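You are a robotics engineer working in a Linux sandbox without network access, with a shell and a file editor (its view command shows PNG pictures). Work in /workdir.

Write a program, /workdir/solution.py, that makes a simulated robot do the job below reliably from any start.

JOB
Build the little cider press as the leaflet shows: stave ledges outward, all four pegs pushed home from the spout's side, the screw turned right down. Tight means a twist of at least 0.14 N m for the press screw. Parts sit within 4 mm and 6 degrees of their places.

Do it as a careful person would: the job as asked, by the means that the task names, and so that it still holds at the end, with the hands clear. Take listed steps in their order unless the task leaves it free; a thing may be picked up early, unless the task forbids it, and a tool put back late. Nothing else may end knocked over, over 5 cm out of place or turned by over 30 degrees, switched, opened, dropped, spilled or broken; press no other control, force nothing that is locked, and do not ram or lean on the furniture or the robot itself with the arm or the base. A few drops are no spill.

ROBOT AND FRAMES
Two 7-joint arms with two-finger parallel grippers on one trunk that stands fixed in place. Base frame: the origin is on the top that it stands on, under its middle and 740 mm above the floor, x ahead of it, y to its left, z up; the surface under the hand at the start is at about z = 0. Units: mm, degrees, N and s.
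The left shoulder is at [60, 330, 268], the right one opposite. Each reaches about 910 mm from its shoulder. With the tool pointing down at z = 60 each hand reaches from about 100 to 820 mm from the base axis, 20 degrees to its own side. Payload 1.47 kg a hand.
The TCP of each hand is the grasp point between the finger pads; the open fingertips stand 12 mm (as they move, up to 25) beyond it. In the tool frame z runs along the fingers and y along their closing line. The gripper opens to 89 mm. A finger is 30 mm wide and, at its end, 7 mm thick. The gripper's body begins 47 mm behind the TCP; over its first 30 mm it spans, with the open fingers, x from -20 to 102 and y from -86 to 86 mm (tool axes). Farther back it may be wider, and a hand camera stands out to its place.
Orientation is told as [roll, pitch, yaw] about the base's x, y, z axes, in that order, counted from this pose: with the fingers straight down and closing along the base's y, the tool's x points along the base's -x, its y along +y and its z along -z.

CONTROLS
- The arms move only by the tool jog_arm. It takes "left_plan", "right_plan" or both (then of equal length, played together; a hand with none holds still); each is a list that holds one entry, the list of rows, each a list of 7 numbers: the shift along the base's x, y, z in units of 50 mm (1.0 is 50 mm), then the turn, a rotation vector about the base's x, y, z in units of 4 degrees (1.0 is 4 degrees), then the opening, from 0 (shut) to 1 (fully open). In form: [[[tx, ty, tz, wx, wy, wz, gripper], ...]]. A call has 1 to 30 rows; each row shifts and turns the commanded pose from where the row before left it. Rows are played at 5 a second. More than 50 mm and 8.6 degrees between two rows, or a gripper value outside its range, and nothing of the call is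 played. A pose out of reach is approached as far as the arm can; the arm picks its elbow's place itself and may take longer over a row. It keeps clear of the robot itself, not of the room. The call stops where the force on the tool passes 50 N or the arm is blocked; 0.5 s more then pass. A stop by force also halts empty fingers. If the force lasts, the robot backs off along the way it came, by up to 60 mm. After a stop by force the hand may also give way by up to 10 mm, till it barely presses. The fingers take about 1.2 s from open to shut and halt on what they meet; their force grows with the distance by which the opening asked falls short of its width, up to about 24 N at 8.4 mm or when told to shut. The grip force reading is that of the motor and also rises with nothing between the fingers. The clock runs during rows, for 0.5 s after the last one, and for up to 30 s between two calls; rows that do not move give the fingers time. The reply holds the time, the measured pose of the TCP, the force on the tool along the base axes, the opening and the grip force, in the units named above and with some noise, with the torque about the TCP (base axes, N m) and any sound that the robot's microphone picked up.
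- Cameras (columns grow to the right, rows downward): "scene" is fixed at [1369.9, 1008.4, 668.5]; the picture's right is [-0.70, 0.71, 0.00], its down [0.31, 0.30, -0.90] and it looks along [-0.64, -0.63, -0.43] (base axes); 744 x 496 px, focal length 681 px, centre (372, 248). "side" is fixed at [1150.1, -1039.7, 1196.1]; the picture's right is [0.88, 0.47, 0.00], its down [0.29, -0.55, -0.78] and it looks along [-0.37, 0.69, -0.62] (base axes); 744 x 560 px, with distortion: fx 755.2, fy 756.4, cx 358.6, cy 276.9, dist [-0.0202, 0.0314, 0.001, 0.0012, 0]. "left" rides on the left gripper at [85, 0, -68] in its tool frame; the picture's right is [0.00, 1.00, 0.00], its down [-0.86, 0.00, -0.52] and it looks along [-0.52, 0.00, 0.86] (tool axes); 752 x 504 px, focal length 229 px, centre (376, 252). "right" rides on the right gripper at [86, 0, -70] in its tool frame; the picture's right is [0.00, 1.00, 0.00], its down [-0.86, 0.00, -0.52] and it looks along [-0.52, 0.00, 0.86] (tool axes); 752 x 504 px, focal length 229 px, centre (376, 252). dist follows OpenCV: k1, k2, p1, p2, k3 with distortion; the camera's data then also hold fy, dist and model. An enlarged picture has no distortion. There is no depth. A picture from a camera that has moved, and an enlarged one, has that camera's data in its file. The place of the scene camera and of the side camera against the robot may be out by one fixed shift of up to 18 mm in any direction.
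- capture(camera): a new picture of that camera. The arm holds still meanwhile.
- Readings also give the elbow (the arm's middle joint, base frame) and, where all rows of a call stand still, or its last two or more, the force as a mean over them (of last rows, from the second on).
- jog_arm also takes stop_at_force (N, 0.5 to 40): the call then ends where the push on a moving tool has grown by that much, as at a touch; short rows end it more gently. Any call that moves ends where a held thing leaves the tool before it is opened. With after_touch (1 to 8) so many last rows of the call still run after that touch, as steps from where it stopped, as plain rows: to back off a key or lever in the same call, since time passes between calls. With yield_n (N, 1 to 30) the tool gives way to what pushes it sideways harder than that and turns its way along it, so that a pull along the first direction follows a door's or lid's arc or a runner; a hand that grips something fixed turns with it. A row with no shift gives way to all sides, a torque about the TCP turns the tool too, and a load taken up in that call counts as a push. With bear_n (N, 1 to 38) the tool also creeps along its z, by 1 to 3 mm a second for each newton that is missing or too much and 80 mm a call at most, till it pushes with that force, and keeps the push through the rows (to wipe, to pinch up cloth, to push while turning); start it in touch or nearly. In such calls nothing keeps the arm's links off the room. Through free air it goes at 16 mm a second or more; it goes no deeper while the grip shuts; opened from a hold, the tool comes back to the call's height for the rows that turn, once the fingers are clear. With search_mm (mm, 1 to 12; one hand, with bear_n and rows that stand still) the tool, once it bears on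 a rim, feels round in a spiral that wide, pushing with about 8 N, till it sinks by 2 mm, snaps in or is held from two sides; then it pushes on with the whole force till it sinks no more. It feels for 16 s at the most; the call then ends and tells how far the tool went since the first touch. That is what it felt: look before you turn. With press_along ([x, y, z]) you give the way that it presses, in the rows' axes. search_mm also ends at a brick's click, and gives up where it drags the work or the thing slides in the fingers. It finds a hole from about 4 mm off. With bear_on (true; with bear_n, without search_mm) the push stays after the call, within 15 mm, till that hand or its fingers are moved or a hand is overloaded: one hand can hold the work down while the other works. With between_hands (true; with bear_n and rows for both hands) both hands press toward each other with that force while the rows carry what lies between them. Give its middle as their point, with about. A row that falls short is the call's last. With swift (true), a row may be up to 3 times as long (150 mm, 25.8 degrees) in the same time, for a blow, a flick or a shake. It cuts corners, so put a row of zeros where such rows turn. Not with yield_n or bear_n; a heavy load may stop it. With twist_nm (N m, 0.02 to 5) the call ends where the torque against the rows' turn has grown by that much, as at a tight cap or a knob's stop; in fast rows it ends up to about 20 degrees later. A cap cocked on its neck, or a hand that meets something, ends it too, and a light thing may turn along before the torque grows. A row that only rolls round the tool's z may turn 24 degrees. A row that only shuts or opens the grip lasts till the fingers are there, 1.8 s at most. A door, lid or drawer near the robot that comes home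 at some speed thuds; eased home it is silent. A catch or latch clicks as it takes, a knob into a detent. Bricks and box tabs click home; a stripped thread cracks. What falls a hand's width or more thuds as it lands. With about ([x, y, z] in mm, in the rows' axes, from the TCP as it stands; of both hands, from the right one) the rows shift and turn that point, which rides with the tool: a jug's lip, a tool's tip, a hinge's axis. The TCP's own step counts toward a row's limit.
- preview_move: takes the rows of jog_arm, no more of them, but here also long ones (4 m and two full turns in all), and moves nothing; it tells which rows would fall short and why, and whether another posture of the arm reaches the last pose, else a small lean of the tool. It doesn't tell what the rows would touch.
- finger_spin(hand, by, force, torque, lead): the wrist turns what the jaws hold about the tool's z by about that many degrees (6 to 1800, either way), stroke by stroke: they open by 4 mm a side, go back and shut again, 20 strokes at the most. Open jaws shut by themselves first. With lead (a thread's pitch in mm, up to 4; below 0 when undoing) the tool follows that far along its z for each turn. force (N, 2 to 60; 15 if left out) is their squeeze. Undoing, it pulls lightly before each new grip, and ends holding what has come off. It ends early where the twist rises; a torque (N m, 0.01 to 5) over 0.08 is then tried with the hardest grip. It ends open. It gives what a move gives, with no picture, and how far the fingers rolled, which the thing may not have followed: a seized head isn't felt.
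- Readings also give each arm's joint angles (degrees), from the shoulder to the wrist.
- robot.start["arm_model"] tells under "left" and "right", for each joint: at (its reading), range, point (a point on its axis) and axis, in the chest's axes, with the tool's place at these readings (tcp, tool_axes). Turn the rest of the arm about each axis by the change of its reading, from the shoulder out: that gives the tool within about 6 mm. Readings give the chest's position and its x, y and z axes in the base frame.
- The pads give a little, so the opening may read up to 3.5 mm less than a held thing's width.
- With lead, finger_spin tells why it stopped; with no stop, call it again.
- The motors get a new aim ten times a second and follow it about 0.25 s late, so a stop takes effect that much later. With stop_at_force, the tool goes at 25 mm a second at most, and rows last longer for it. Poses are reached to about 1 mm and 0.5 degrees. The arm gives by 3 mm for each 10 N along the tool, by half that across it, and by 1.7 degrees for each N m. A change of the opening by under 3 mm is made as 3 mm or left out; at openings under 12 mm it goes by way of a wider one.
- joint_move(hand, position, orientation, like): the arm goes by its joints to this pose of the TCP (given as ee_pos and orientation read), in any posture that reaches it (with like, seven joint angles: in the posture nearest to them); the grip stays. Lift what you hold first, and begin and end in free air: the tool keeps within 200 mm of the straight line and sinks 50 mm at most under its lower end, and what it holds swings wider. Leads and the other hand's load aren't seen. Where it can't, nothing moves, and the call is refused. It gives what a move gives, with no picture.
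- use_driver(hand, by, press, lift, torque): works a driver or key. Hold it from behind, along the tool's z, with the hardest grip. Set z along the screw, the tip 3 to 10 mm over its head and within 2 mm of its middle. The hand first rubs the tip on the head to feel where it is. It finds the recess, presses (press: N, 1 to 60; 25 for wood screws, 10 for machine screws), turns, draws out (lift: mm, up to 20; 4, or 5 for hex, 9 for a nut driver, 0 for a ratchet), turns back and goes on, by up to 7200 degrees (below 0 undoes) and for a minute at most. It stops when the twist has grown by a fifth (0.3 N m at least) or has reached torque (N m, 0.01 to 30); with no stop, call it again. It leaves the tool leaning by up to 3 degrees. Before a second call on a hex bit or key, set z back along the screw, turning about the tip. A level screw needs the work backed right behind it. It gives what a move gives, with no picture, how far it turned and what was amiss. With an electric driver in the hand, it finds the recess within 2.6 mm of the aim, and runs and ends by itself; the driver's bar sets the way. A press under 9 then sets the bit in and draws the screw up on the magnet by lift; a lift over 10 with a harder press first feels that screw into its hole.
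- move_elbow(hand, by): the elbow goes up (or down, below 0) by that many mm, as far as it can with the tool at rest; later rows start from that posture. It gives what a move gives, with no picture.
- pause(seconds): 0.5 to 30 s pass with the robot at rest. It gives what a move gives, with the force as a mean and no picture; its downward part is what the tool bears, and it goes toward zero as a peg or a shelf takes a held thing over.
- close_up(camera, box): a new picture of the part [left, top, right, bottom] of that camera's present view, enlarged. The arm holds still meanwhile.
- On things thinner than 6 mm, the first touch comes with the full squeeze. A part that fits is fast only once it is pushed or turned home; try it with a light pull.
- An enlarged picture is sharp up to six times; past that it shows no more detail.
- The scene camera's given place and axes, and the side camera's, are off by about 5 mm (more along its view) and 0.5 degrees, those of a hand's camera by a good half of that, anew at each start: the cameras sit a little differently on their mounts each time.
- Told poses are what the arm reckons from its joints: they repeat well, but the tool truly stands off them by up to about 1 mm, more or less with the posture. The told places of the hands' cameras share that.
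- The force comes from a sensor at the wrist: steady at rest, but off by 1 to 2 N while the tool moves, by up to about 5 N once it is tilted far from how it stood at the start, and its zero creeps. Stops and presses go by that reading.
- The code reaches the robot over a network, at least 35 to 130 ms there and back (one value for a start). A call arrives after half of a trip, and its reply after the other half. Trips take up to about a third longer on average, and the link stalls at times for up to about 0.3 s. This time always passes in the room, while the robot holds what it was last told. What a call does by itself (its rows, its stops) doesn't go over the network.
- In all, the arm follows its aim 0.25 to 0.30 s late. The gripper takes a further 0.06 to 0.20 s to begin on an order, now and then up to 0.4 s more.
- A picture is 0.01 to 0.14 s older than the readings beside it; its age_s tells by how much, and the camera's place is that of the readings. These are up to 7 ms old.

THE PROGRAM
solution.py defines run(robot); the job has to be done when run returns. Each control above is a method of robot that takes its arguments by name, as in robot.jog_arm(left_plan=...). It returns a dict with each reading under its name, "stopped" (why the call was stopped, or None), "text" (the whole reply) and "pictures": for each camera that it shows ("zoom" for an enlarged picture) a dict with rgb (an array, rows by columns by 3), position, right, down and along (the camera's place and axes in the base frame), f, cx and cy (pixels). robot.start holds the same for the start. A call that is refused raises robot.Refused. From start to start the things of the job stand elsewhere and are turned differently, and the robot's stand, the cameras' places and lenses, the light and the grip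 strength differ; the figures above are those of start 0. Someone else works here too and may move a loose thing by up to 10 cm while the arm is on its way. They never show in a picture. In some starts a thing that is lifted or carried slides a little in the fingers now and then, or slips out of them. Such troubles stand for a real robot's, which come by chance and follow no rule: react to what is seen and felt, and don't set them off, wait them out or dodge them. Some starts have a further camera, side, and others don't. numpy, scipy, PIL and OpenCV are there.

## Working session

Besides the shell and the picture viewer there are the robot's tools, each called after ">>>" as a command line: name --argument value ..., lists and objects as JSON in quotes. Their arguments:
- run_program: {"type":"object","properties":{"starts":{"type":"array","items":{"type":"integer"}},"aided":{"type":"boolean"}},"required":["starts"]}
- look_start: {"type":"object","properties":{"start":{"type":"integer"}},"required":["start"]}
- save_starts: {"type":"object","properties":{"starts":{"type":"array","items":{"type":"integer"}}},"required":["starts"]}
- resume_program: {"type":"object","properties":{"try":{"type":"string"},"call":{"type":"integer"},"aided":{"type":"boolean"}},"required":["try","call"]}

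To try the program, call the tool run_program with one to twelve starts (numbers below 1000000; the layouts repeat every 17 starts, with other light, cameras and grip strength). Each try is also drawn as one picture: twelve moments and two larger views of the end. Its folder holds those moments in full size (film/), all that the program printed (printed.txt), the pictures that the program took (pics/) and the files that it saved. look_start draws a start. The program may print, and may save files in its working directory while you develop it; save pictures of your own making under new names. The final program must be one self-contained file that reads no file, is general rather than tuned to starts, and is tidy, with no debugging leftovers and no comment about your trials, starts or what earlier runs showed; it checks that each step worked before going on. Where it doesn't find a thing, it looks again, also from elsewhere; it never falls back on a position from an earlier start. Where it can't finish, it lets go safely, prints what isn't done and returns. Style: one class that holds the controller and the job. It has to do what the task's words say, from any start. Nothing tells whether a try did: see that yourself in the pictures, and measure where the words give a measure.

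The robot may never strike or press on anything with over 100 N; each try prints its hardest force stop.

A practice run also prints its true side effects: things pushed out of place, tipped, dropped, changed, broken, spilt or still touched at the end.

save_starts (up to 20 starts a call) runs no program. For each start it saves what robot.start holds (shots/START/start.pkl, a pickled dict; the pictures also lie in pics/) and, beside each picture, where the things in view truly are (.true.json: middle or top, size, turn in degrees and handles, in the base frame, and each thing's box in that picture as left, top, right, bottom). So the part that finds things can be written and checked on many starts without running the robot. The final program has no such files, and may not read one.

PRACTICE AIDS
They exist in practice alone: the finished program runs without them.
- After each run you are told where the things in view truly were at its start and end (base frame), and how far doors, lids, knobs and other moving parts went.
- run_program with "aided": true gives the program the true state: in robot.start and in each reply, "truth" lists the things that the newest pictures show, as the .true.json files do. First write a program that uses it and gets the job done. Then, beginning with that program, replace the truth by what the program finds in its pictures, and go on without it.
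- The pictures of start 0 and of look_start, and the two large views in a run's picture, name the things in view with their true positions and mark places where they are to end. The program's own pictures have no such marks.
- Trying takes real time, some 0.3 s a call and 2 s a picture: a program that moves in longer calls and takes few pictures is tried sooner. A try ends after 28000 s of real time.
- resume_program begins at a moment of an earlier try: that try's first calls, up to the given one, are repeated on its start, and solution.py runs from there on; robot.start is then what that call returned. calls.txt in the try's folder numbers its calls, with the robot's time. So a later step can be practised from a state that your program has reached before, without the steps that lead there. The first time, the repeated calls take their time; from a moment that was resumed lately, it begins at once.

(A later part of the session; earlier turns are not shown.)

```bash
cd /workdir && sed -n 1,400p src/e_job.py
```

```text
# ----------------------------------------------------------------------------- the job

def square(part):
    """Spins a peg or a tipped plate, which looks the same either way, so that its x points down."""
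    if part.name in ("peg", "plate") and part.pose[2, 2] < 0.99:
        part.pose = part.pose @ turn(heading(-part.pose[2, :2]) * Z)


def upright_on_table(pose):
    return shift(pose[:3, 3] * [1, 1, 0]) @ turn(heading(pose[:3, 0]) * Z)


def close(pose, other, distance, angle):
    return (np.linalg.norm(pose[:3, 3] - other[:3, 3]) < distance
            and np.linalg.norm(turn_between(pose, other)) < angle)


def make_seat(name, pose, entry, clear, host="bed", way=-Z, short=0, beyond=4, feel=(0 * X,)):
    """Where a part belongs, in the frame of its host, and how it gets there.

    The part travels along way. It is clear of everything at the distance clear and enters at
    the distance entry; it is let go short of its place by short. feel lists sideways offsets,
    in the part's axes, to try where it does not enter.
    """
    return SimpleNamespace(name=name, pose=pose, entry=entry, clear=clear, host=host, way=way, short=short,
                           beyond=beyond, feel=feel)


def peg_seats(host, height):
    return [make_seat("peg", shift([x, -24, height]) @ turn(-90 * X) @ turn(90 * Z), 54, 70, host, Y, 18, 0,
                      [0 * X, *(1.5 * level(a) for a in (0, 180, 90, 270))]) for x in (-118, 118)]


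def round_about(radii):
    return [0 * X, *(r * level(a) for r in radii for a in (0, 180, 90, 270, 45, 225, 135, 315))]


STEPS = {
    "staves": [make_seat("stave", turn(36 * k * Z) @ shift([52, 0, 54]), 14, 106,
                         feel=[y * Y for y in (0, 0.6, -0.6, 1.2, -1.2, 1.8, -1.8)]) for k in range(10)],
    "hoop": [make_seat("hoop", shift(134 * Z), 16, 40, feel=round_about([2]))],
    "pressing plate": [make_seat("plate", shift(68 * Z), 82, 105, feel=round_about([2]))],
    "uprights": [make_seat("upright", shift([x, 0, 22]), 28, 70, feel=round_about([0.6, 1.2]))
                 for x in (-118, 118)],
    "lower pegs": peg_seats("bed", 35),
    "crossbeam": [make_seat("beam", shift(196 * Z), 28, 50, feel=round_about([2]))],
    "upper pegs": peg_seats("beam", 15),
    "screw": [make_seat("screw", shift(80 * Z), 64, 85, "beam", short=15.5, feel=round_about([2]))],
}
COUNTS = {"plate": 1, "beam": 1, "upright": 2, "stave": 10, "hoop": 1, "screw": 1, "peg": 4}
PARKS = {"left": pointing_down([330, 520, 380], 200), "right": pointing_down([350, -480, 360], 150)}
LOOKOUTS = [("left", [480, 220, 450]), ("left", [560, 480, 450]), ("left", [320, 500, 450]),
            ("right", [520, -130, 430])]
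OUTSKIRTS = [(620, 130), (300, 230), (640, -120), (400, -330), (480, 720), (230, 700), (300, -60)]
HELD_SLACK = np.array([2, 0.3, 1, 0.4, 2.5, 0.4])
HOST_SLACK = np.array([2, 2, 0.7, 0.03, 0.03, 1.5])
TIGHT_TWIST = 0.28


class PressBuilder:
    """Drives the two arms and builds the press."""

    def __init__(self, robot):
        self.robot, self.reading = robot, robot.start
        self.arms = {hand: make_arm(robot.start, hand) for hand in PARKS}
        self.parts, self.trail, self.doubts = [], None, []
        self.clutter, self.table = np.zeros((0, 3)), np.zeros((0, 3))
        self.rng = np.random.default_rng(0)

    # ---------------------------------------------------------------------- moving

    def tool(self, arm):
        return pose_of(self.reading, arm.hand)

    def held(self, arm):
        return [part for part in self.parts if part.hand == arm.hand]

    def play(self, arm, rows, end, **options):
        """Plays rows that lead to the pose end; tells whether the tool got there unhindered."""
        for first in range(0, len(rows), 30):
            self.reading = self.robot.jog_arm(**{arm.hand + "_plan": [rows[first:first + 30]]}, **options)
            if self.reading["stopped"]:
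                break
        return self.arrived(arm, end)

    def arrived(self, arm, end):
        tool = self.tool(arm)
        there = (not self.reading["stopped"] and np.linalg.norm(tool[:3, 3] - end[:3, 3]) < 5
                 and np.linalg.norm(turn_between(tool, end)) < 3)
        arm.aim, arm.parked = end if there else tool, False
        if arm.gap == 0 and self.held(arm) and self.reading[arm.hand + "_finger_gap"] < 3:
            raise RuntimeError(f"the {self.held(arm)[0].name} slipped out of the {arm.hand} hand")
        return there

    def jog(self, arm, *legs, **options):
        """Goes straight through legs, each (pose, mm a row), and settles there."""
        rows, at = [], arm.aim
        for pose, step in legs:
            rows, at = rows + rows_through(at, [pose], arm.gap, step), pose
        return self.play(arm, rows + rows_through(at, [at, at], arm.gap, 1), at, **options)

    def move(self, arm, pose, step=45, **options):
        if not self.jog(arm, (pose, step), **options):
            raise RuntimeError(f"the {arm.hand} arm was held up on its way")

    def set_gap(self, arm, gap):
        arm.gap = min(gap, FULL_GAP)
        self.play(arm, rows_through(arm.aim, [arm.aim] * 3, arm.gap, 1), arm.aim)

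    def obstacles(self, *skipped):
        """The known parts as points, and those with all else that was seen as a tree."""
        points = np.concatenate([np.zeros((0, 3))] + [
            carry(part.pose, part.shape.cloud[::2]) for part in self.parts
            if not part.hand and not any(part is other for other in skipped)])
        return points, cKDTree(np.r_[points, self.clutter], balanced_tree=False)

    def room(self, arm, tool, tree):
        """The distance from the gripper and what it holds to everything else."""
        gap = self.reading[arm.hand + "_finger_gap"]
        room = min(gripper_clearance(tool, gap, tree.data, 2), lowest_point(tool, gap))
        for part in self.held(arm):
            points = carry(tool @ part.pose, part.shape.cloud[::12])
            room = min(room, points[:, 2].min(), tree.query(points, distance_upper_bound=40)[0].min())
        return room

    def within_reach(self, arm, pose, height):
        """The pose lifted to at least that height, and drawn in if the arm needs it."""
        inwards = -level(heading(pose[:3, 3] - arm.points[0]))
        for back in range(0, 121, 20):
            lifted = shift(max(height - pose[2, 3], 0) * Z + back * inwards) @ pose
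            if postures(arm, [lifted]):
                return lifted
        return pose

    def travel(self, arm, *poses):
        """Goes over the obstacles to the first pose, in a posture that also reaches the others."""
        for other in self.arms.values():
            if other is not arm and not other.parked and poses[0] is not PARKS[arm.hand]:
                self.travel(other, PARKS[other.hand])
                other.parked = True
        tree, goal, routes = self.obstacles()[1], poses[0], []
        now = np.array(self.reading[arm.hand + "_joint angles"])
        for height in (0, *range(120, 481, 30)):
            up, over = (self.within_reach(arm, pose, height) for pose in (arm.aim, goal))
            first, last = solve_joints(arm, up, now), postures(arm, [over, *poses])
            if last is None:
                continue
            angles = np.linspace(now if first is None else first, last[0], 25)
            room = min(min(self.room(arm, joints_at(arm, a)[0], tree), link_clearance(arm, a, tree) + 10)
                       for a in angles)
            for end, top in ((arm.aim, up), (goal, over)):
                rooms = [self.room(arm, between(end, top, share), tree) for share in np.linspace(0, 1, 8)]
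                if min(rooms) < min(rooms[0] - 2, 8):
                    room = min(room, *rooms)
            routes.append((room, up, over, last[0]))
            if room > 18:
                break
        room, up, over, angles = max(routes, key=lambda route: route[0], default=(0, None, None, None))
        if room < 4:
            raise RuntimeError(f"no free way for the {arm.hand} arm")
        if np.linalg.norm(up - arm.aim) > 1:
            self.move(arm, up)
        self.reading = self.robot.joint_move(
            hand=arm.hand, position=over[:3, 3].tolist(), like=angles.tolist(),
            orientation=Rotation.from_matrix((over @ DOWN)[:3, :3]).as_euler("xyz", degrees=True).tolist())
        if not self.arrived(arm, over):
            raise RuntimeError(f"the {arm.hand} arm was held up on its way")
        self.move(arm, goal, 20)

    # --------------------------------------------------------------------- looking

    def picture(self, arm, frame):
        """An enlarged picture of that part of the hand camera's view."""
        reply = self.robot.close_up(camera=arm.hand, box=[int(v) for v in frame])
        view = make_view(reply["pictures"]["zoom"], arm.hand, mount=arm.mount)
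        view.tools = {arm.hand: view.told @ inverse(arm.camera)}
        return view

    def look(self, arm, points, border=10):
        """An enlarged picture that takes in the points with a border of some mm."""
        camera = SimpleNamespace(pose=self.tool(arm) @ arm.camera @ arm.mount, lens=arm.lens)
        pixels, depths = project(camera, points)
        spare = border * arm.lens[0, 0] / depths.clip(40)[:, None]
        low, high = (pixels - spare).min(0).clip(0, arm.size), (pixels + spare).max(0).clip(0, arm.size)
        size = arm.size * max(*(high - low) / arm.size, 1 / 6)
        corner = ((low + high - size) / 2).clip(0, arm.size - size)
        return self.picture(arm, np.r_[corner, corner + size].round())

    def blockers(self, arm):
        """All that can hide something from the arm's camera: the parts and its own fingers."""
        gap = self.reading[arm.hand + "_finger_gap"]
        fingers = [make_part("finger", shift([0, side * gap / 2, fingertip(gap)]), shape)
                   for side, shape in FINGERS.items()]
        for finger in fingers:
            finger.hand = arm.hand
        return fingers + [part for part in self.parts if part.hand in (None, arm.hand)]

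    def scan(self, arm, position):
        """Five pictures from above, taken in a cross, and the points that they show."""
        centre = pointing_down([0, 0, 0], 180, 12)
        centre = shift(position - carry(centre, arm.camera[:3, 3])) @ centre
        poses = [shift(30 * way) @ centre for way in (0 * X, X, Y, -X, -Y)]
        self.travel(arm, *poses)
        views = []
        for pose in poses:
            if views:
                self.move(arm, pose)
            views.append(self.picture(arm, (176, 16, 576, 284)))
        return make_scan(views)

    def take_in(self, scans):
        """Notes the bare table and the things other than parts that the scans show."""
        for scan in scans:
            self.clutter, self.table = (points[~in_frame(scan.view, *project(scan.view, points), 60)]
                                        for points in (self.clutter, self.table))
        for scan in scans:
            other = scan.sure & unexplained(scan, [part for part in self.parts if not part.hand], 6)
            points = scan.points[other & scan.edge & (scan.points[..., 2] > 6)]
            crowded = cKDTree(points).query_ball_point(points, 6, return_length=True) > 6
            self.clutter = np.r_[self.clutter, points[crowded]]
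            self.table = np.r_[self.table, scan.points[other & (abs(scan.points[..., 2]) < 3)][::5]]

    def calibrate(self, arm, views, bed):
        """Finds how the hand camera sits on its mount, from views of the bed with the hand turned."""
        towards_arm = level(heading(arm.points[0] - bed.pose[:3, 3]))
        distance = np.linalg.norm((arm.points[0] - bed.pose[:3, 3])[:2])
        spot = bed.pose[:3, 3] + max(distance - 570, 0) * towards_arm + 270 * Z
        for yaw in heading(towards_arm) + np.array([-110, -55, 0, 55, 110]):
            self.travel(arm, pointing_down(spot, yaw))
            views = views + [self.look(arm, carry(bed.pose, bed.shape.points))]
        trials = []
        for along, across in ((0, 0), (5, 0), (-5, 0), (0, 3), (0, -3)):
            trial = make_part("bed", bed.pose)
            for view in views:
                view.pose = view.told @ arm.mount @ shift([0, across, along])
            fit(views, [([trial], [5, 5, 0, 0, 0, 3])], (4, 3, 3, 2, 1.5, 1, 0.7, 0.5, 0.4, 0.3),
                cameras=[(views, [3, 3, 3, 0.4, 0.4, 0.4])])
            trials.append((support(trial, views), trial.pose, inverse(views[0].told) @ views[0].pose))
            if trials[-1][0] > 0.68:
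                break
        _, bed.pose, arm.mount = max(trials, key=lambda trial: trial[0])
        for view in views:
            view.pose = view.told @ arm.mount

    def survey(self):
        """Finds the bed, calibrates both hand cameras on it and finds the loose parts."""
        for arm in self.arms.values():
            self.move(arm, shift(max(350 - arm.aim[2, 3], 0) * Z) @ arm.aim)
        for hand, position in LOOKOUTS:
            arm = self.arms[hand]
            first = self.scan(arm, position)
            lift = shift(level_scan(first) * Z)
            for view in first.views:
                view.pose = lift @ view.told
            self.parts = find([first], "bed", 1, [], self.rng)
            if self.parts:
                break
        else:
            raise RuntimeError("the press bed was not found")
        bed = self.parts[0]
        bed.pose = upright_on_table(bed.pose)
        self.take_in([first])
        arm.mount = inverse(first.view.told) @ first.view.pose
        self.calibrate(arm, first.views, bed)
        scans, calibrated = [make_scan(first.views)], [hand]
        for hand, spot in LOOKOUTS:
            if hand not in calibrated:
                self.calibrate(self.arms[hand], [], bed)
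                calibrated.append(hand)
            if spot is not position:
                scans.append(self.scan(self.arms[hand], spot))
        for name, count in COUNTS.items():
            self.parts += find(scans, name, count, self.parts, self.rng)
        self.take_in(scans)

    # -------------------------------------------------------------------- planning

    def host_of(self, seat):
        return next((part for part in self.parts if part.name == seat.host), None)

    def seated(self, seat, back=0.0, twin=np.eye(4)):
        """The pose of a part that is that far short of its seat."""
        frame = self.host_of(seat).pose if seat.host else np.eye(4)
        return frame @ shift(-back * seat.way) @ seat.pose @ twin

    def shortfall(self, part, seat):
        """How far short of the seat the part is; infinite where it is not in line with it."""
        home = self.seated(seat)
        way, offset = home[:3, 3] - self.seated(seat, 1)[:3, 3], carry(home, part.shape.middle) - middle(part)
        turned = part.name not in ("peg", "plate", "screw") and all(
            angle_between(part.pose[:3, 0], (home @ twin)[:3, 0]) > 5 for twin in KINDS[part.name].twins)
        if turned or angle_between(part.pose[:3, 2], home[:3, 2]) > 5 or np.linalg.norm(np.cross(offset, way)) > 3.5:
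            return np.inf
        return offset @ way

    def enrol(self, part, seat):
        """Notes whether the part is in the seat; a peg or the screw may still have to be driven home."""
        short = self.shortfall(part, seat)
        inside = -3.5 < short < (seat.entry - 20 if seat.short else 3.5)
        part.seat, part.home = seat if inside else None, inside and (part.home or not seat.short)
        if inside:
            spin = heading((inverse(self.seated(seat)) @ part.pose)[:3, 0]) if part.name == "screw" else 0
            part.pose = self.seated(seat, short if seat.short else 0, turn(spin * Z))
        return inside

    def effort(self, arm, poses, gaps, points, tree):
        """What it costs to bring the gripper to the poses in turn; infinite where it cannot."""
        cost = 0.0
        for tool, gap in zip(poses, gaps):
            room = min(gripper_clearance(tool, gap, points), lowest_point(tool, gap))
            if room < 0.3 or gripper_clearance(tool, gap, self.clutter, 25) < -1:
                return np.inf
            cost = max(cost, 0.3 * (4 - room), 0.8 * (3 - gripper_clearance(tool, gap, self.clutter, 3)))
        angles = postures(arm, poses)
        if angles is None or min(link_clearance(arm, a, tree) for a in angles) < 5:
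            return np.inf
        return cost + 0.1 * max(20 - np.min([angles - arm.limits[0], arm.limits[1] - angles]), 0)

    def pick_effort(self, arm, part, grip, points, tree):
        tool = part.pose @ grip.pose
        if lowest_point(tool, grip.width) < carry(part.pose, part.shape.cloud)[:, 2].min() + 1:
            return np.inf
        poses = [tool @ shift(-50 * Z), tool @ shift(-20 * Z), tool, shift(45 * Z) @ tool]
        return self.effort(arm, poses, [grip.width + 14] * 3 + [grip.width], points, tree)

    def place_effort(self, arm, seat, twin, grip, points, tree):
        tools = [self.seated(seat, back, twin) @ grip.pose for back in (seat.clear, seat.entry, seat.short)]
        cost = self.effort(arm, tools + [tools[-1], tools[-1] @ shift(-50 * Z)],
                           [grip.width] * 3 + [grip.width + 8] * 2, points, tree)
        if np.isfinite(cost):
            eye, entry = carry(tools[1], arm.camera[:3, 3]), self.seated(seat, seat.entry - 3)[:3, 3]
            cost += 0.3 * (tree.query(np.linspace(entry, eye, 12)[2:])[0].min() < 4)
        return cost

    def plans(self, part, seats):
        """Yields ways to bring the part to one of the seats, best first; early seats are preferred."""
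        points, tree = self.obstacles(part)
        order, queue = itertools.count(), []

        def offer(cost, **choice):
            if np.isfinite(cost):
                heapq.heappush(queue, (cost, next(order), choice))

        for arm in self.arms.values():
            if part.hand == arm.hand:
                width = self.reading[arm.hand + "_finger_gap"]
                offer(0, arm=arm, grip=SimpleNamespace(pose=inverse(part.pose), width=width))
            elif not part.hand:
                for grip in GRIPS[part.name]:
                    missed = sum(close(grip.pose, miss, 5, 8) for miss in part.misses)
                    offer(grip.cost + 3 * arm.parked + 4 * missed, arm=arm, grip=grip)
        while queue:
            cost, _, choice = heapq.heappop(queue)
            if "checked" in choice:
                yield SimpleNamespace(cost=cost, **choice)
            elif "seat" in choice:
                offer(cost + self.place_effort(points=points, tree=tree, **choice), checked=True, **choice)
            else:
                cost += 0 if part.hand else self.pick_effort(part=part, points=points, tree=tree, **choice)
                for rank, seat in enumerate(seats):
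                    for twin in KINDS[part.name].twins if seat.host else [np.eye(4)]:
                        offer(cost + 0.5 * rank ** 0.7, seat=seat, twin=twin, **choice)

    def spare_seats(self, part):
        """Places on the bare table where the part can be put down, the handiest first."""
        taken = cKDTree(self.obstacles(part)[1].data[:, :2])
        bare = cKDTree(self.table[:, :2])
        here = self.arms[part.hand].aim[:3, 3] if part.hand else middle(part)
        spots = np.mgrid[220:700:30, -500:800:30].reshape(2, -1).T
        margins = np.array([level(a)[:2] * 35 for a in range(0, 360, 45)])
        seats = []
        for rest in KINDS[part.name].aside:
            found = []
            for yaw in range(0, 360, 45):
                pose = turn(yaw * Z) @ rest @ shift(-part.shape.middle)
                corners = carry(pose, part.shape.cloud)
                outline = corners[::len(corners) // 40, :2]
                room = taken.query(spots[:, None] + outline, distance_upper_bound=70)[0].min(1).clip(0, 70)
                rim = (outline[::4, None] + margins).reshape(-1, 2)
                on_table = (bare.query(spots[:, None] + rim, distance_upper_bound=25)[0] < 25).all(1)
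                cost = np.linalg.norm(spots - here[:2], axis=1) / 4 - 2 * room
                usable = np.nonzero(on_table & (room > 20))[0]
                for arm in self.arms.values():
                    near = usable[np.linalg.norm(spots[usable] - arm.points[0, :2], axis=1) < 640]
                    for k in near[np.argsort(cost[near])][:9:4]:
                        found.append((cost[k], shift([*spots[k], -corners[:, 2].min()]) @ pose))
            seats += [make_seat(part.name, pose, 0, 40, None) for _, pose in sorted(found, key=lambda f: f[0])]
        return seats

    def plan_aside(self, part, seats):
        """A way to put the part down, if possible such that it can go on to one of the seats."""
        others, fallback, tried = [other for other in self.parts if other is not part], None, []
        for choice in self.plans(part, self.spare_seats(part)):
            if any(choice.seat is seat for seat in tried):
                continue
            tried.append(choice.seat)
            fallback = fallback or choice
            everything, self.parts = self.parts, others
```

```bash
cd /workdir && sed -n 400,760p src/e_job.py; cat dev.py devrun.py build.py cfg.json
```

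```text
            everything, self.parts = self.parts, others
            onward = next(self.plans(make_part(part.name, choice.seat.pose), seats), None)
            self.parts = everything
            if onward or not seats:
                return choice
            if len(tried) == 25:
                break
        return fallback

    # -------------------------------------------------------------------- handling

    def lose(self, part):
        """Forgets a part that is not where it was, and notes where to begin looking for it."""
        self.trail = self.arms[part.hand].aim[:3, 3] if part.hand else middle(part)
        self.parts = [other for other in self.parts if other is not part]

    def inspect(self, arm, part, grip):
        """Measures a loose part from two places, and ends facing it with the fingers open."""
        tree, views = self.obstacles()[1], []
        front = part.pose @ grip.pose @ shift(-50 * Z)
        for offset in ([-75, 0, -25], [-40, 50, -25], [-40, -50, -25], [0, 60, 0], [0, -60, 0], [0, 0, -30]):
            aside = front @ shift(offset)
            if postures(arm, [aside, front]) and self.room(arm, aside, tree) > 15:
                break
        arm.gap = min(grip.width + 14, FULL_GAP)
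        self.travel(arm, aside, front, part.pose @ grip.pose)
        views.append(self.look(arm, carry(part.pose, part.shape.cloud)))
        self.move(arm, front, 20)
        views.append(self.look(arm, carry(part.pose, part.shape.cloud)))
        fit(views, [([part], slack_of(part))], (3, 2, 1.5, 1, 0.7, 0.5, 0.4), self.blockers(arm))
        if best_lookalike(part, views, self.blockers(arm), (1, 0.7, 0.5, 0.3)) < 0.38:
            self.lose(part)
            raise RuntimeError(f"the {part.name} is not where it was")

    def take(self, part, planner):
        """Looks at the part, plans again where that shows it otherwise, and lifts it."""
        for _ in range(3):
            square(part)
            choice, expected = planner(), part.pose
            if not choice:
                raise RuntimeError(f"the {part.name} cannot be gripped")
            self.inspect(choice.arm, part, choice.grip)
            square(part)
            if close(expected @ choice.grip.pose, part.pose @ choice.grip.pose, 6, 8):
                break
        else:
            raise RuntimeError(f"the {part.name} could not be measured")
        arm, tool = choice.arm, part.pose @ choice.grip.pose
        self.move(arm, tool @ shift(-45 * Z))
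        if self.jog(arm, (tool, 5), stop_at_force=5):
            self.set_gap(arm, 0)
        if not -4 < self.reading[arm.hand + "_finger_gap"] - choice.grip.width < 1.5 or arm.gap:
            self.withdraw(arm, choice.grip.width + 14)
            part.misses.append(choice.grip.pose)
            if len(part.misses) > 3:
                self.lose(part)
            raise RuntimeError(f"the fingers did not close on the {part.name}")
        part.pose, part.hand = inverse(choice.grip.pose), arm.hand
        if not self.jog(arm, (shift(12 * Z) @ tool, 3), (shift(45 * Z) @ tool, 5), stop_at_force=12):
            self.let_go(arm, part)
            raise RuntimeError(f"the {part.name} is caught")
        return choice

    def withdraw(self, arm, gap):
        self.set_gap(arm, gap)
        self.jog(arm, (arm.aim @ shift(-10 * Z), 5), (arm.aim @ shift(-50 * Z), 20))

    def let_go(self, arm, part):
        part.pose, part.hand = self.tool(arm) @ part.pose, None
        self.withdraw(arm, self.reading[arm.hand + "_finger_gap"] + 9)

    def measure_held(self, arm, part, guides, views):
        """Fits the held part, which may have slid in the fingers, and the parts it goes into."""
        others, reaches = self.blockers(arm), (3, 2, 1.5, 1, 0.7, 0.5)
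        if best_of(part, [part.pose], HELD_SLACK, views, others, reaches) < 0.55:
            slides = [turn(angle * Y, 14 * Z) @ shift(slide * self.tool(arm)[2, :3] * [-1, 0, -1])
                      for angle in (0, -5, 5, -10, 10, -17, 17) for slide in (0, 5)]
            best_of(part, [slide @ part.pose for slide in slides], HELD_SLACK, views, others, reaches)
        if guides:
            before = guides[0].pose
            fit(views, [(guides, HOST_SLACK)], reaches, others)
            fit(views, [([part], HELD_SLACK), (guides, HOST_SLACK)], (0.7, 0.5, 0.4, 0.3), others)
            self.follow(guides, before)
            if min(support(guide, views, others) for guide in guides) < 0.4:
                self.survey_again(self.parts[0].pose[:3, 3])
                raise RuntimeError(f"the {guides[0].name} is not where it was")

    def follow(self, measured, before):
        """Moves the parts built so far along with those of them that were measured anew."""
        motion = measured[0].pose @ inverse(before)
        for part in self.parts:
            if (part.seat or part.name == "bed") and not any(part is other for other in measured):
                part.pose = motion @ part.pose

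    def steer(self, arm, part, wanted, tip):
        """The aim that puts the tip of the held part where the wanted pose has it."""
        return shift(carry(wanted, tip) - carry(self.tool(arm) @ part.pose, tip)) @ arm.aim

    def insert(self, arm, part, seat, twin):
        """Brings the held part into its seat, looking at both on the way."""
        guides = [other for other in self.parts if other.name == ("upright" if part.name == "beam" else seat.host)]
        place = lambda back: self.seated(seat, back, twin)
        holding = lambda back: place(back) @ inverse(part.pose)
        own = lambda: self.look(arm, carry(self.tool(arm) @ part.pose, part.shape.cloud), 25)
        poses = [holding(seat.clear), holding(seat.short)]
        if part.name == "beam":
            across = place(0)[:3, 1] * np.sign(place(0)[:3, 1] @ (arm.points[0] - place(0)[:3, 3]))
            poses.insert(0, shift(110 * across + 10 * Z) @ poses[0])
        self.travel(arm, *poses)
        views = [self.look(arm, carry(guide.pose, guide.shape.points)) for guide in guides]
        self.measure_held(arm, part, guides, views + [own()])
        way = place(0)[:3, 3] - place(1)[:3, 3]
        lead = carry(place(0), part.shape.cloud) @ way
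        tip = part.shape.cloud[lead > lead.max() - 2].mean(0)
        if not close(arm.aim, holding(seat.clear), 3, 3):
            self.move(arm, holding(seat.clear), 10)
        self.move(arm, holding(seat.entry + 6), 5, stop_at_force=4)
        for offset in seat.feel:
            self.measure_held(arm, part, guides, views + [own()])
            if not close(self.tool(arm), holding(seat.entry + 6), 4, 1):
                self.move(arm, holding(seat.entry + 6), 3)
            poised = place(seat.entry + 3.5) @ shift(offset)
            self.jog(arm, (self.steer(arm, part, poised, tip), 2))
            aim = between(arm.aim, self.steer(arm, part, poised, tip), 0.7)
            legs = [(seat.entry + 2, 2), (seat.entry - 4, 1), (seat.short + 3, 4), (seat.short - seat.beyond, 1)]
            self.jog(arm, *((shift((seat.entry + 3.5 - back) * way) @ aim, step)
                            for back, step in legs[2 * (seat.entry == 0):]), stop_at_force=4)
            missing = (carry(place(seat.short), tip) - carry(self.tool(arm) @ part.pose, tip)) @ way
            if missing < 6 or not self.jog(arm, (self.steer(arm, part, place(seat.entry + 6), tip), 3), stop_at_force=9):
                return
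        raise RuntimeError(f"the {part.name} did not go into its place")

    def push_home(self, peg):
        """Pushes a peg fully in with the edge of the shut fingers."""
        points, tree = self.obstacles(peg)
        home, choices = self.seated(peg.seat), []
        way, end = home[:3, 2], carry(home, -20 * Z)
        for arm, tilt, roll in itertools.product(self.arms.values(), (25, 35, 45, 15), (0, 90, -90, 180)):
            tool = pointing_down(0 * Z, heading(way), -tilt) @ turn(roll * Z)
            edge = np.round(unit(way @ tool[:3, :2])) * [15, 7.2]
            tool = shift(end - carry(tool, [*edge, fingertip(0) - 1.5])) @ tool
            poses = [shift(z * Z - back * way) @ tool for back, z in ((42, 40), (42, 0), (0, 0))]
            cost = self.effort(arm, poses, [45, 0, 0], points, tree) + 0.05 * tilt + 3 * arm.parked + (roll != 0)
            choices.append((cost, arm, poses))
        cost, arm, (above, before, last) = min(choices, key=lambda choice: choice[0])
        if not np.isfinite(cost):
            raise RuntimeError("the peg's head cannot be reached")
        self.travel(arm, above, before, last)
        self.set_gap(arm, 0)
        self.move(arm, before, 5, stop_at_force=4)
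        self.jog(arm, (shift(-5 * way) @ last, 3), (shift(4 * way) @ last, 1), stop_at_force=4)
        peg.pose = shift(max((last[:3, 3] - self.tool(arm)[:3, 3]) @ way - 2, 0) * -way) @ home
        self.jog(arm, (shift(-10 * way) @ arm.aim, 10), (above, 30))
        self.set_gap(arm, 45)
        return arm

    def grip_screw(self, arm, screw):
        """Takes the flats of the hub from above, with the wrist wound back; returns the idle torque."""
        hub = lambda spin, lift=0: screw.pose @ pointing_down((fingertip(24) - 20 + lift) * Z, spin)
        spin = max((-15, 165), key=lambda spin: roll_left(arm, hub(spin)))
        arm.gap = 40
        self.travel(arm, hub(spin, 40), hub(spin))
        if not self.sits(arm, screw, screw.seat):
            raise RuntimeError("the screw is not in the nut")
        self.move(arm, hub(spin, 35))
        self.move(arm, hub(spin), 5, stop_at_force=5)
        idle = self.reading[arm.hand + "_ft_torque"][2]
        self.set_gap(arm, 0)
        if not 19 < self.reading[arm.hand + "_finger_gap"] < 25.5:
            self.withdraw(arm, 40)
            raise RuntimeError("the fingers did not close on the screw")
        return idle

    def turn_down(self, screw):
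        """Turns the screw down by half turns until it bears, then by small steps until it is tight."""
        arm = min(self.arms.values(), key=lambda arm: np.linalg.norm(arm.points[0] - middle(screw)) + 100 * arm.parked)
        bears = False
        for _ in range(24):
            idle, start, twist = self.grip_screw(arm, screw), self.tool(arm), 0
            for _ in range(20 * bears):
                self.jog(arm, (arm.aim @ turn(2 * Z), 1))
                twist = self.reading[arm.hand + "_ft_torque"][2] - idle
                if twist > TIGHT_TWIST:
                    break
            if not bears:
                row = rows_through(start, [start @ turn(min(roll_left(arm, start), 180) / 30 * Z)], 0, 1)
                self.play(arm, 30 * row, start, bear_n=3, twist_nm=0.12)
            bears = bool(self.reading["stopped"]) or twist > 0.12
            screw.pose = self.tool(arm) @ inverse(start) @ screw.pose
            self.withdraw(arm, 40)
            if twist > TIGHT_TWIST:
                return arm
        raise RuntimeError("the screw does not get tight")

    def sits(self, arm, part, seat):
        """Looks at a part that was let go, and tells whether it is in that seat."""
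        views = [self.look(arm, carry(part.pose, part.shape.cloud), 20)]
        slack = np.array([1, 1, 3, 1.5, 1.5, 0 if part.name in ("peg", "plate") else 2])
        poses = [part.pose @ turn(lag * Z) for lag in ((0, -8, 8, 16) if part.name == "screw" else (0,))]
        if best_of(part, poses, slack, views, self.blockers(arm), (2.5, 2, 1.5, 1, 0.7, 0.5, 0.4)) < 0.3:
            self.lose(part)
            return False
        return not seat.host or self.enrol(part, seat)

    def put(self, choice, part):
        """Brings the held part to the chosen seat, lets go and checks that it sits there."""
        self.insert(choice.arm, part, choice.seat, choice.twin)
        self.let_go(choice.arm, part)
        if not self.sits(choice.arm, part, choice.seat):
            raise RuntimeError(f"the {part.name} does not sit in its place")

    def finish(self, part):
        """Drives a peg or the screw home and checks that it is."""
        arm = self.push_home(part) if part.name == "peg" else self.turn_down(part)
        part.home = self.sits(arm, part, part.seat) and self.shortfall(part, part.seat) < 3
        if not part.home:
            raise RuntimeError(f"the {part.name} is not home")

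    def set_aside(self, part, seats):
        planner = lambda: self.plan_aside(part, seats)
        choice = planner() if part.hand else self.take(part, planner)
        if not choice:
            raise RuntimeError(f"there is no room for the {part.name}")
        self.put(choice, part)

    # -------------------------------------------------------------------- building

    def next_seats(self):
        """The empty seats of the first unfinished step."""
        free = ([seat for seat in seats if not any(part.seat is seat for part in self.parts)] for seats in STEPS.values())
        return next(filter(None, free), [])

    def free_seats(self, name):
        """The empty seats of the first unfinished step for that kind of part."""
        for seats in STEPS.values():
            free = [seat for seat in seats if not any(part.seat is seat for part in self.parts)]
            if free and seats[0].name == name:
                return free if self.host_of(free[0]).seat or free[0].host == "bed" else []
        return []

    def add_part(self, seats):
        """Adds one part to the press, or does what has to come before that."""
        name, bed = seats[0].name, self.parts[0]
        loose = [part for part in self.parts if part is not bed and not part.seat]
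        wanted = [part for part in loose if part.name == name]
        far = self.arms["left"].points[0] if name == "stave" else bed.pose[:3, 3]
        part = max(wanted, key=lambda part: np.linalg.norm(middle(part) - far) + 1000 * covers(part, bed))
        for below in (bed, part):
            for other in loose:
                if other is not part and covers(other, below):
                    return self.set_aside(other, self.free_seats(other.name))
        first = heading(self.arms["right"].points[0] - bed.pose[:3, 3]) - 90
        seats = sorted(seats, key=lambda seat: (heading(self.seated(seat)[:3, 3] - bed.pose[:3, 3]) - first) % 360)
        square(part)
        planner = lambda: next(self.plans(part, seats), None)
        if planner():
            self.put(self.take(part, planner), part)
        else:
            self.set_aside(part, seats)

    def missing_parts(self):
        return {name: lack for name, count in COUNTS.items()
                if (lack := count - sum(part.name == name for part in self.parts))}

    def survey_again(self, spot):
        """Scans the table around a spot, brings the known parts up to date and finds lost ones."""
        arm = min(self.arms.values(), key=lambda arm: np.linalg.norm(spot - arm.points[0]) + 120 * arm.parked
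                  - 1000 * bool(self.held(arm)))
        way = (spot - arm.points[0]) * [1, 1, 0]
        position = arm.points[0] * [1, 1, 0] + unit(way) * np.clip(np.linalg.norm(way), 330, 560)
        scan = self.scan(arm, position + max(400, self.obstacles()[0][:, 2].max() + 190) * Z)
        scan.new = np.isinf(cKDTree(self.clutter).query(scan.points, distance_upper_bound=8)[0])
        bed = self.parts[0]
        for part in list(self.parts):
            others = [other for other in self.blockers(arm) if other is not part]
            if part.hand or len(edges_in(scan.view, part, others)[0]) < 0.6 * len(
                    visible_edges(part.shape, carry(inverse(part.pose), scan.view.pose[:3, 3]))):
                continue
            before = part.pose
            seen = best_of(part, [before], slack_of(part, 0.7), scan.views, others, (3, 2, 1.5, 1, 0.7, 0.5))
            if part is bed:
                if seen < 0.45:
                    bed.pose = next((found.pose for found in find([scan], "bed", 1, [], self.rng)), before)
                bed.pose = upright_on_table(bed.pose)
                self.follow([bed], before)
            elif seen < 0.3:
                self.lose(part)
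            elif part.seat:
                self.enrol(part, part.seat)
        for name, count in self.missing_parts().items():
            known = [part for part in self.parts if not part.hand]
            self.parts += find([scan], name, count, known, self.rng, (True, True))
        self.take_in([scan])

    def search(self, name):
        """Looks for a lost part, first where it was last known and then all over the table."""
        spots = [np.array([*position[:2], 0.0]) for _, position in LOOKOUTS] + [np.array([*p, 0.0]) for p in OUTSKIRTS]
        if self.trail is not None:
            spots = [self.trail] + sorted(spots, key=lambda spot: np.linalg.norm(spot - self.trail))
        for spot in spots:
            self.survey_again(spot)
            if name not in self.missing_parts():
                return
        raise RuntimeError(f"a {name} was not found")

    def recover(self):
        """Sorts out what the hands hold after a setback."""
        for arm in self.arms.values():
            for part in self.held(arm):
                if self.reading[arm.hand + "_finger_gap"] < 3:
                    self.lose(part)
                    self.set_gap(arm, 30)

    def work(self):
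        """Does the next thing that is to be done; tells whether there was one."""
        held = next((part for part in self.parts if part.hand), None)
        entered = next((part for part in self.parts if part.seat and not part.home), None)
        seats = self.next_seats()
        if held:
            choice = next(self.plans(held, [seat for seat in seats if seat.name == held.name]), None)
            if choice:
                self.put(choice, held)
            else:
                self.set_aside(held, self.free_seats(held.name))
        elif entered:
            self.finish(entered)
        elif seats and seats[0].name in self.missing_parts():
            self.search(seats[0].name)
        elif seats:
            self.add_part(seats)
        return bool(held or entered or seats)

    def build(self):
        self.survey()
        setbacks = 0
        while setbacks < 12:
            try:
                if not self.work():
                    return
            except (RuntimeError, self.robot.Refused) as problem:
                print(f"Setback: {problem}.")
                setbacks += 1
                self.recover()


def run(robot):
    PressBuilder(robot).build()
# ---- development harness (appended to the program)
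import pickle, os, sys, traceback, time, json, copy
import warnings; warnings.simplefilter('ignore')
np.set_printoptions(precision=2,suppress=True,linewidth=200)
CFG=json.load(open('/workdir/cfg.json'))
def eul(T): return np.round(T[:3,3],1).tolist(),np.round(Rotation.from_matrix(T[:3,:3]).as_euler('ZYX',degrees=True),1).tolist()
def dif(A,B):
    D=inverse(A)@B; return np.r_[D[:3,3],Rotation.from_matrix(D[:3,:3]).as_rotvec(degrees=True)].round(2)
class Counted:
    def __init__(s,r,n=0): s.r=r; s.n=n; s.start=r.start; s.Refused=r.Refused; s.log=open('log.txt','a'); s.tag=''
    def __getattr__(s,k):
        def f(**kw):
            s.n+=1
            try: out=getattr(s.r,k)(**kw)
            except s.Refused as e: print(s.n,k,'REFUSED',e,file=s.log,flush=True); raise
            h=kw.get('hand') or ('left' if 'left_plan' in kw else 'right')
            if 'clock' in out and h+'_ee_pos' in out:
                ex=[l[:170] for l in out['text'].split('\n') if not l.startswith(('left_','right_','clock','chest','left joints','right joints','stops so far'))]
                print(s.n,k[:5],h[0],out['clock'],out[h+'_ee_pos'],out[h+'_orientation'],'F',out.get(h+'_mean force',out[h+'_ft_force']),'T',out[h+'_ft_torque'],'g',out[h+'_finger_gap'],ex or '',file=s.log,flush=True)
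            return out
        return f
SEATS=[s for v in STEPS.values() for s in v]
def say(b,*a): print(b.robot.n,*a); print('#',*a,file=b.robot.log,flush=True)
def save_state(b,tag):
    st={k:v for k,v in b.__dict__.items() if k not in('robot','parts','reading')}
    st['parts']=[{**p.__dict__,'shape':None,'seat':next((i for i,s in enumerate(SEATS) if s is p.seat),None)} for p in b.parts]
    st['reading']={k:v for k,v in b.reading.items() if k!='pictures'}; st['n']=b.robot.n
    pickle.dump(st,open(f'state{b.robot.n}.pkl','wb')); print('#state',b.robot.n,tag,file=b.robot.log,flush=True)
def load_state(cls,robot,path):
    st=pickle.load(open(path,'rb')); b=cls.__new__(cls); n=st.pop('n'); b.trail=None; b.doubts=[]; b.__dict__.update(st); b.robot=Counted(robot,n) if robot else None
    b.parts=[SimpleNamespace(**{'home':p['seat'] is not None,'misses':[],**p,'shape':KINDS[p['name']].shape,'seat':None if p['seat'] is None else SEATS[p['seat']]}) for p in st['parts']]
    for p in b.parts:
        if p.seat and not p.seat.short: p.pose=b.seated(p.seat)
    return b
_fit=fit; FITS=[]
def keep(b,views,parts,tag):
    """store views and the state for offline study"""
    V=[{**v.__dict__,'image':cv2.imencode('.png',v.raw)[1],'raw':None} for v in views]
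    pickle.dump((V,parts),open(f'fit{b.robot.n:04d}_{tag}.pkl','wb'))
_mv=make_view
def make_view(picture,*a,**k):
    v=_mv(picture,*a,**k); v.raw=np.asarray(picture['rgb'],np.uint8); return v
def pack(p): return (p.name,p.pose.copy(),p.hand)
class Dev(PressBuilder):
    pass
exec(open('/workdir/devrun.py').read())
B=None
def L(*a): print('#',*a,file=B.robot.log,flush=True)
def snap(views,parts,others,who):
    keep(B,views,([(p.name,a,p.hand,p.pose.copy()) for p,a in parts],[pack(o) for o in others]),who)
    L(' fit',who,*[f'{p.name} {dif(a,p.pose)} s{support(p,views,list(others)):.2f}' for p,a in parts])
_bl=best_lookalike
def best_lookalike(part,views,others,*a):
    r=_bl(part,views,others,*a)
    if sys._getframe(1).f_code.co_name=='inspect': snap(views,[(part,B.exp)],others,'inspect')
    return r
class Dev(PressBuilder):
    def inspect(s,arm,part,grip):
        s.exp=part.pose; L('inspect',part.name,eul(part.pose),arm.hand,'grip',eul(grip.pose),grip.width); return super().inspect(arm,part,grip)
    def measure_held(s,arm,part,host,views):
        P=[(p,p.pose) for p in (part,*host)]
        try: super().measure_held(arm,part,host,views)
        finally: snap(views,P,s.blockers(arm),'held')
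    def sits(s,arm,part,seat):
        a=part.pose; lk=s.look; V=[]
        s.look=lambda *x:(V.append(lk(*x)),V[-1])[1]
        try: r=super().sits(arm,part,seat)
        finally: del s.look
        snap(V,[(part,a)],s.blockers(arm),'sits'); L(' sits',r,'off',dif(s.seated(seat),part.pose)); return r

    def put(s,c,part):
        L('put',part.name,c.arm.hand,'cost',round(c.cost,1),[i for i,x in enumerate(SEATS) if x is c.seat] or eul(c.seat.pose)); super().put(c,part)
    def survey_again(s,spot):
        t=time.time(); old=list(s.parts); super().survey_again(spot)
        say(s,'survey_again',spot.round(),'new',[(p.name,eul(p.pose),round(p.support,2)) for p in s.parts if not any(p is o for o in old)],'missing',s.missing_parts(),round(time.time()-t))
    def scan(s,arm,position):
        sc=super().scan(arm,position); keep(s,sc.views,([],[pack(p) for p in s.parts]),'scan'); return sc
    def set_aside(s,part,seats): say(s,'aside',part.name); super().set_aside(part,seats)
    def survey(s):
        if not s.parts:
            t=time.time(); super().survey(); say(s,'survey',round(time.time()-t),s.missing_parts())
    def work(s):
        save_state(s,[p.name for p in s.parts if p.seat][-1:])
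        if sum(p.seat is not None for p in s.parts)>=CFG.get('parts',99): return False
        try: return super().work()
        except Exception as e: L('EXC',e); print(s.robot.n,end=' '); raise
if os.path.exists('/workdir/devx.py'): exec(open('/workdir/devx.py').read())
def run(robot):
    global B
    t=time.time()
    if robot.start['clock']==0: B=Dev(Counted(robot))
    else: B=load_state(Dev,robot,CFG['state'])
    try: B.build()
    except Exception: traceback.print_exc(limit=-3,file=sys.stdout)
    save_state(B,'end'); print('placed',sum(p.seat is not None for p in B.parts),'real',round(time.time()-t))
import glob,sys
text=''.join(open(f).read() for f in sorted(glob.glob('/workdir/src/[a-y]_*.py')))
open('/workdir/press.py','w').write(text)
if len(sys.argv)>1:
    open('/workdir/solution.py','w').write(text if sys.argv[1]=='final' else text+'\n\n'+open('/workdir/'+sys.argv[1]).read())
{"state":"/workdir/runs/023_start68/state536.pkl"}
```

```bash
cd /workdir && cat ed.py ost.py lg show.py tmp/ev.py | head -120; ls runs | tail -12
```

```text
"""tiny editing helpers: from ed import *; f('src/e_job.py'); rep(a,b); method(name,new); save()"""
import re
S={}
def f(path):
    save(); S['p']=path; S['s']=open(path).read()
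def save():
    if S: open(S['p'],'w').write(S['s'])
def rep(a,b):
    assert S['s'].count(a)==1,(S['s'].count(a),a)
    S['s']=S['s'].replace(a,b)
def method(name,new):
    s=S['s']; m=re.search(r'    def '+name+r'\(.*?(?=\n    def |\n    # -----|\n\ndef |\Z)',s,re.S); assert m,name
    S['s']=s[:m.start()]+(new.strip('\n')+'\n' if new else '')+s[m.end()+(0 if new else 1):]
def func(name,new):
    s=S['s']; m=re.search(r'^def '+name+r'\(.*?(?=\n\n\n|\Z)',s,re.S|re.M); assert m,name
    S['s']=s[:m.start()]+new.strip('\n')+('\n' if m.end()==len(s) else '')+s[m.end()+(0 if new else 3):]
"""offline access to saved states"""
import glob,pickle
src=open('/workdir/press.py').read()+open('/workdir/dev.py').read()
exec(src)
def state(pat):
    b=load_state(PressBuilder,None,glob.glob('/workdir/runs/'+pat+'.pkl')[0]); return b
#!/bin/bash
# lg RUN FROM TO : compact call log
awk -v a=$2 -v b=$3 '/^[0-9]/{n=$1} n>=a&&n<=b' runs/$1*/log.txt | sed -e 's/np.float64//g' -e 's/jog_a //' -e 's/, /,/g' -e 's/the force on the tool changed by as much as was asked.*/F/' -e 's/stopped in row/row/' -e 's/ (right hand)//;s/ (left hand)//' -e 's/  */ /g' | cut -c1-${4:-170}
from tools import *
from press import *
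import sys
ims=[]
for f in sys.argv[1:]:
    V,P,O=loadfit(f); ims+=[overlay(V[-1],P,O)]
montage(ims,2,'tmp/m1.png',.8)
from tools import *; import time,sys
from press import *
def eul(T): return np.round(T[:3,3],1).tolist(),np.round(Rotation.from_matrix(T[:3,:3]).as_euler('ZYX',degrees=True),1).tolist()
def load(n):
    L=survey(n); V={}; _,ml,mr=pickle.load(open(f'tmp/found{n}.pkl','rb')); M={'left':ml,'right':mr}
    for l in L:
        T=shift(l['p']); T[:3,:3]=l['R']; v=make_view(l,l['cam'],{l['cam']:T},M[l['cam']]); V.setdefault((l['cam'],l['tag']),[]).append(v)
    return V,make_part('bed',_[0][1])
for n in map(int,sys.argv[1:]):
    t=time.time(); V,bed=load(n); rng=np.random.default_rng(0)
    S=[make_scan(V['left',t]) for t in('far','near','bed')]+[make_scan(V['right','mat'])]
    known=[bed]; T=truth(n); out=[]
    for name,c in COUNTS.items():
        F=find(S,name,c,known,rng); known+=F; o=[]
        for f in F:
            ts=[t for t in T if name in t['name']]; e=''
            if ts:
                tr=min(ts,key=lambda t:np.linalg.norm(middle(f)-t['centre'])); d=np.linalg.norm(middle(f)-tr['centre'])
                if name!='peg' and d>2.5: e=f'!d{d:.0f}'
                if name=='stave' and abs((heading(f.pose[:3,0])-tr['yaw']+180)%360-180)>4: e+='!yaw'
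                if name=='hoop' and abs((heading(f.pose[:3,0])-tr['yaw']+90)%180-90)>4: e+='!yaw'
            o.append(f'{100*f.support:.0f}{e}')
        if name=='stave' and len(F)==10: o=[min(o)]+[x for x in o if '!' in x]
        out.append(name[:2]+('' if len(F)==c else f'[{len(F)}]')+' '+','.join(o))
    print(n,f'{time.time()-t:.0f}s',*out,flush=True)
014_start68
015_start68
016_start68
017_start68
018_start68
019_start68
020_start68
021_start68
022_start68
023_start68
024_start68
025_start68
```

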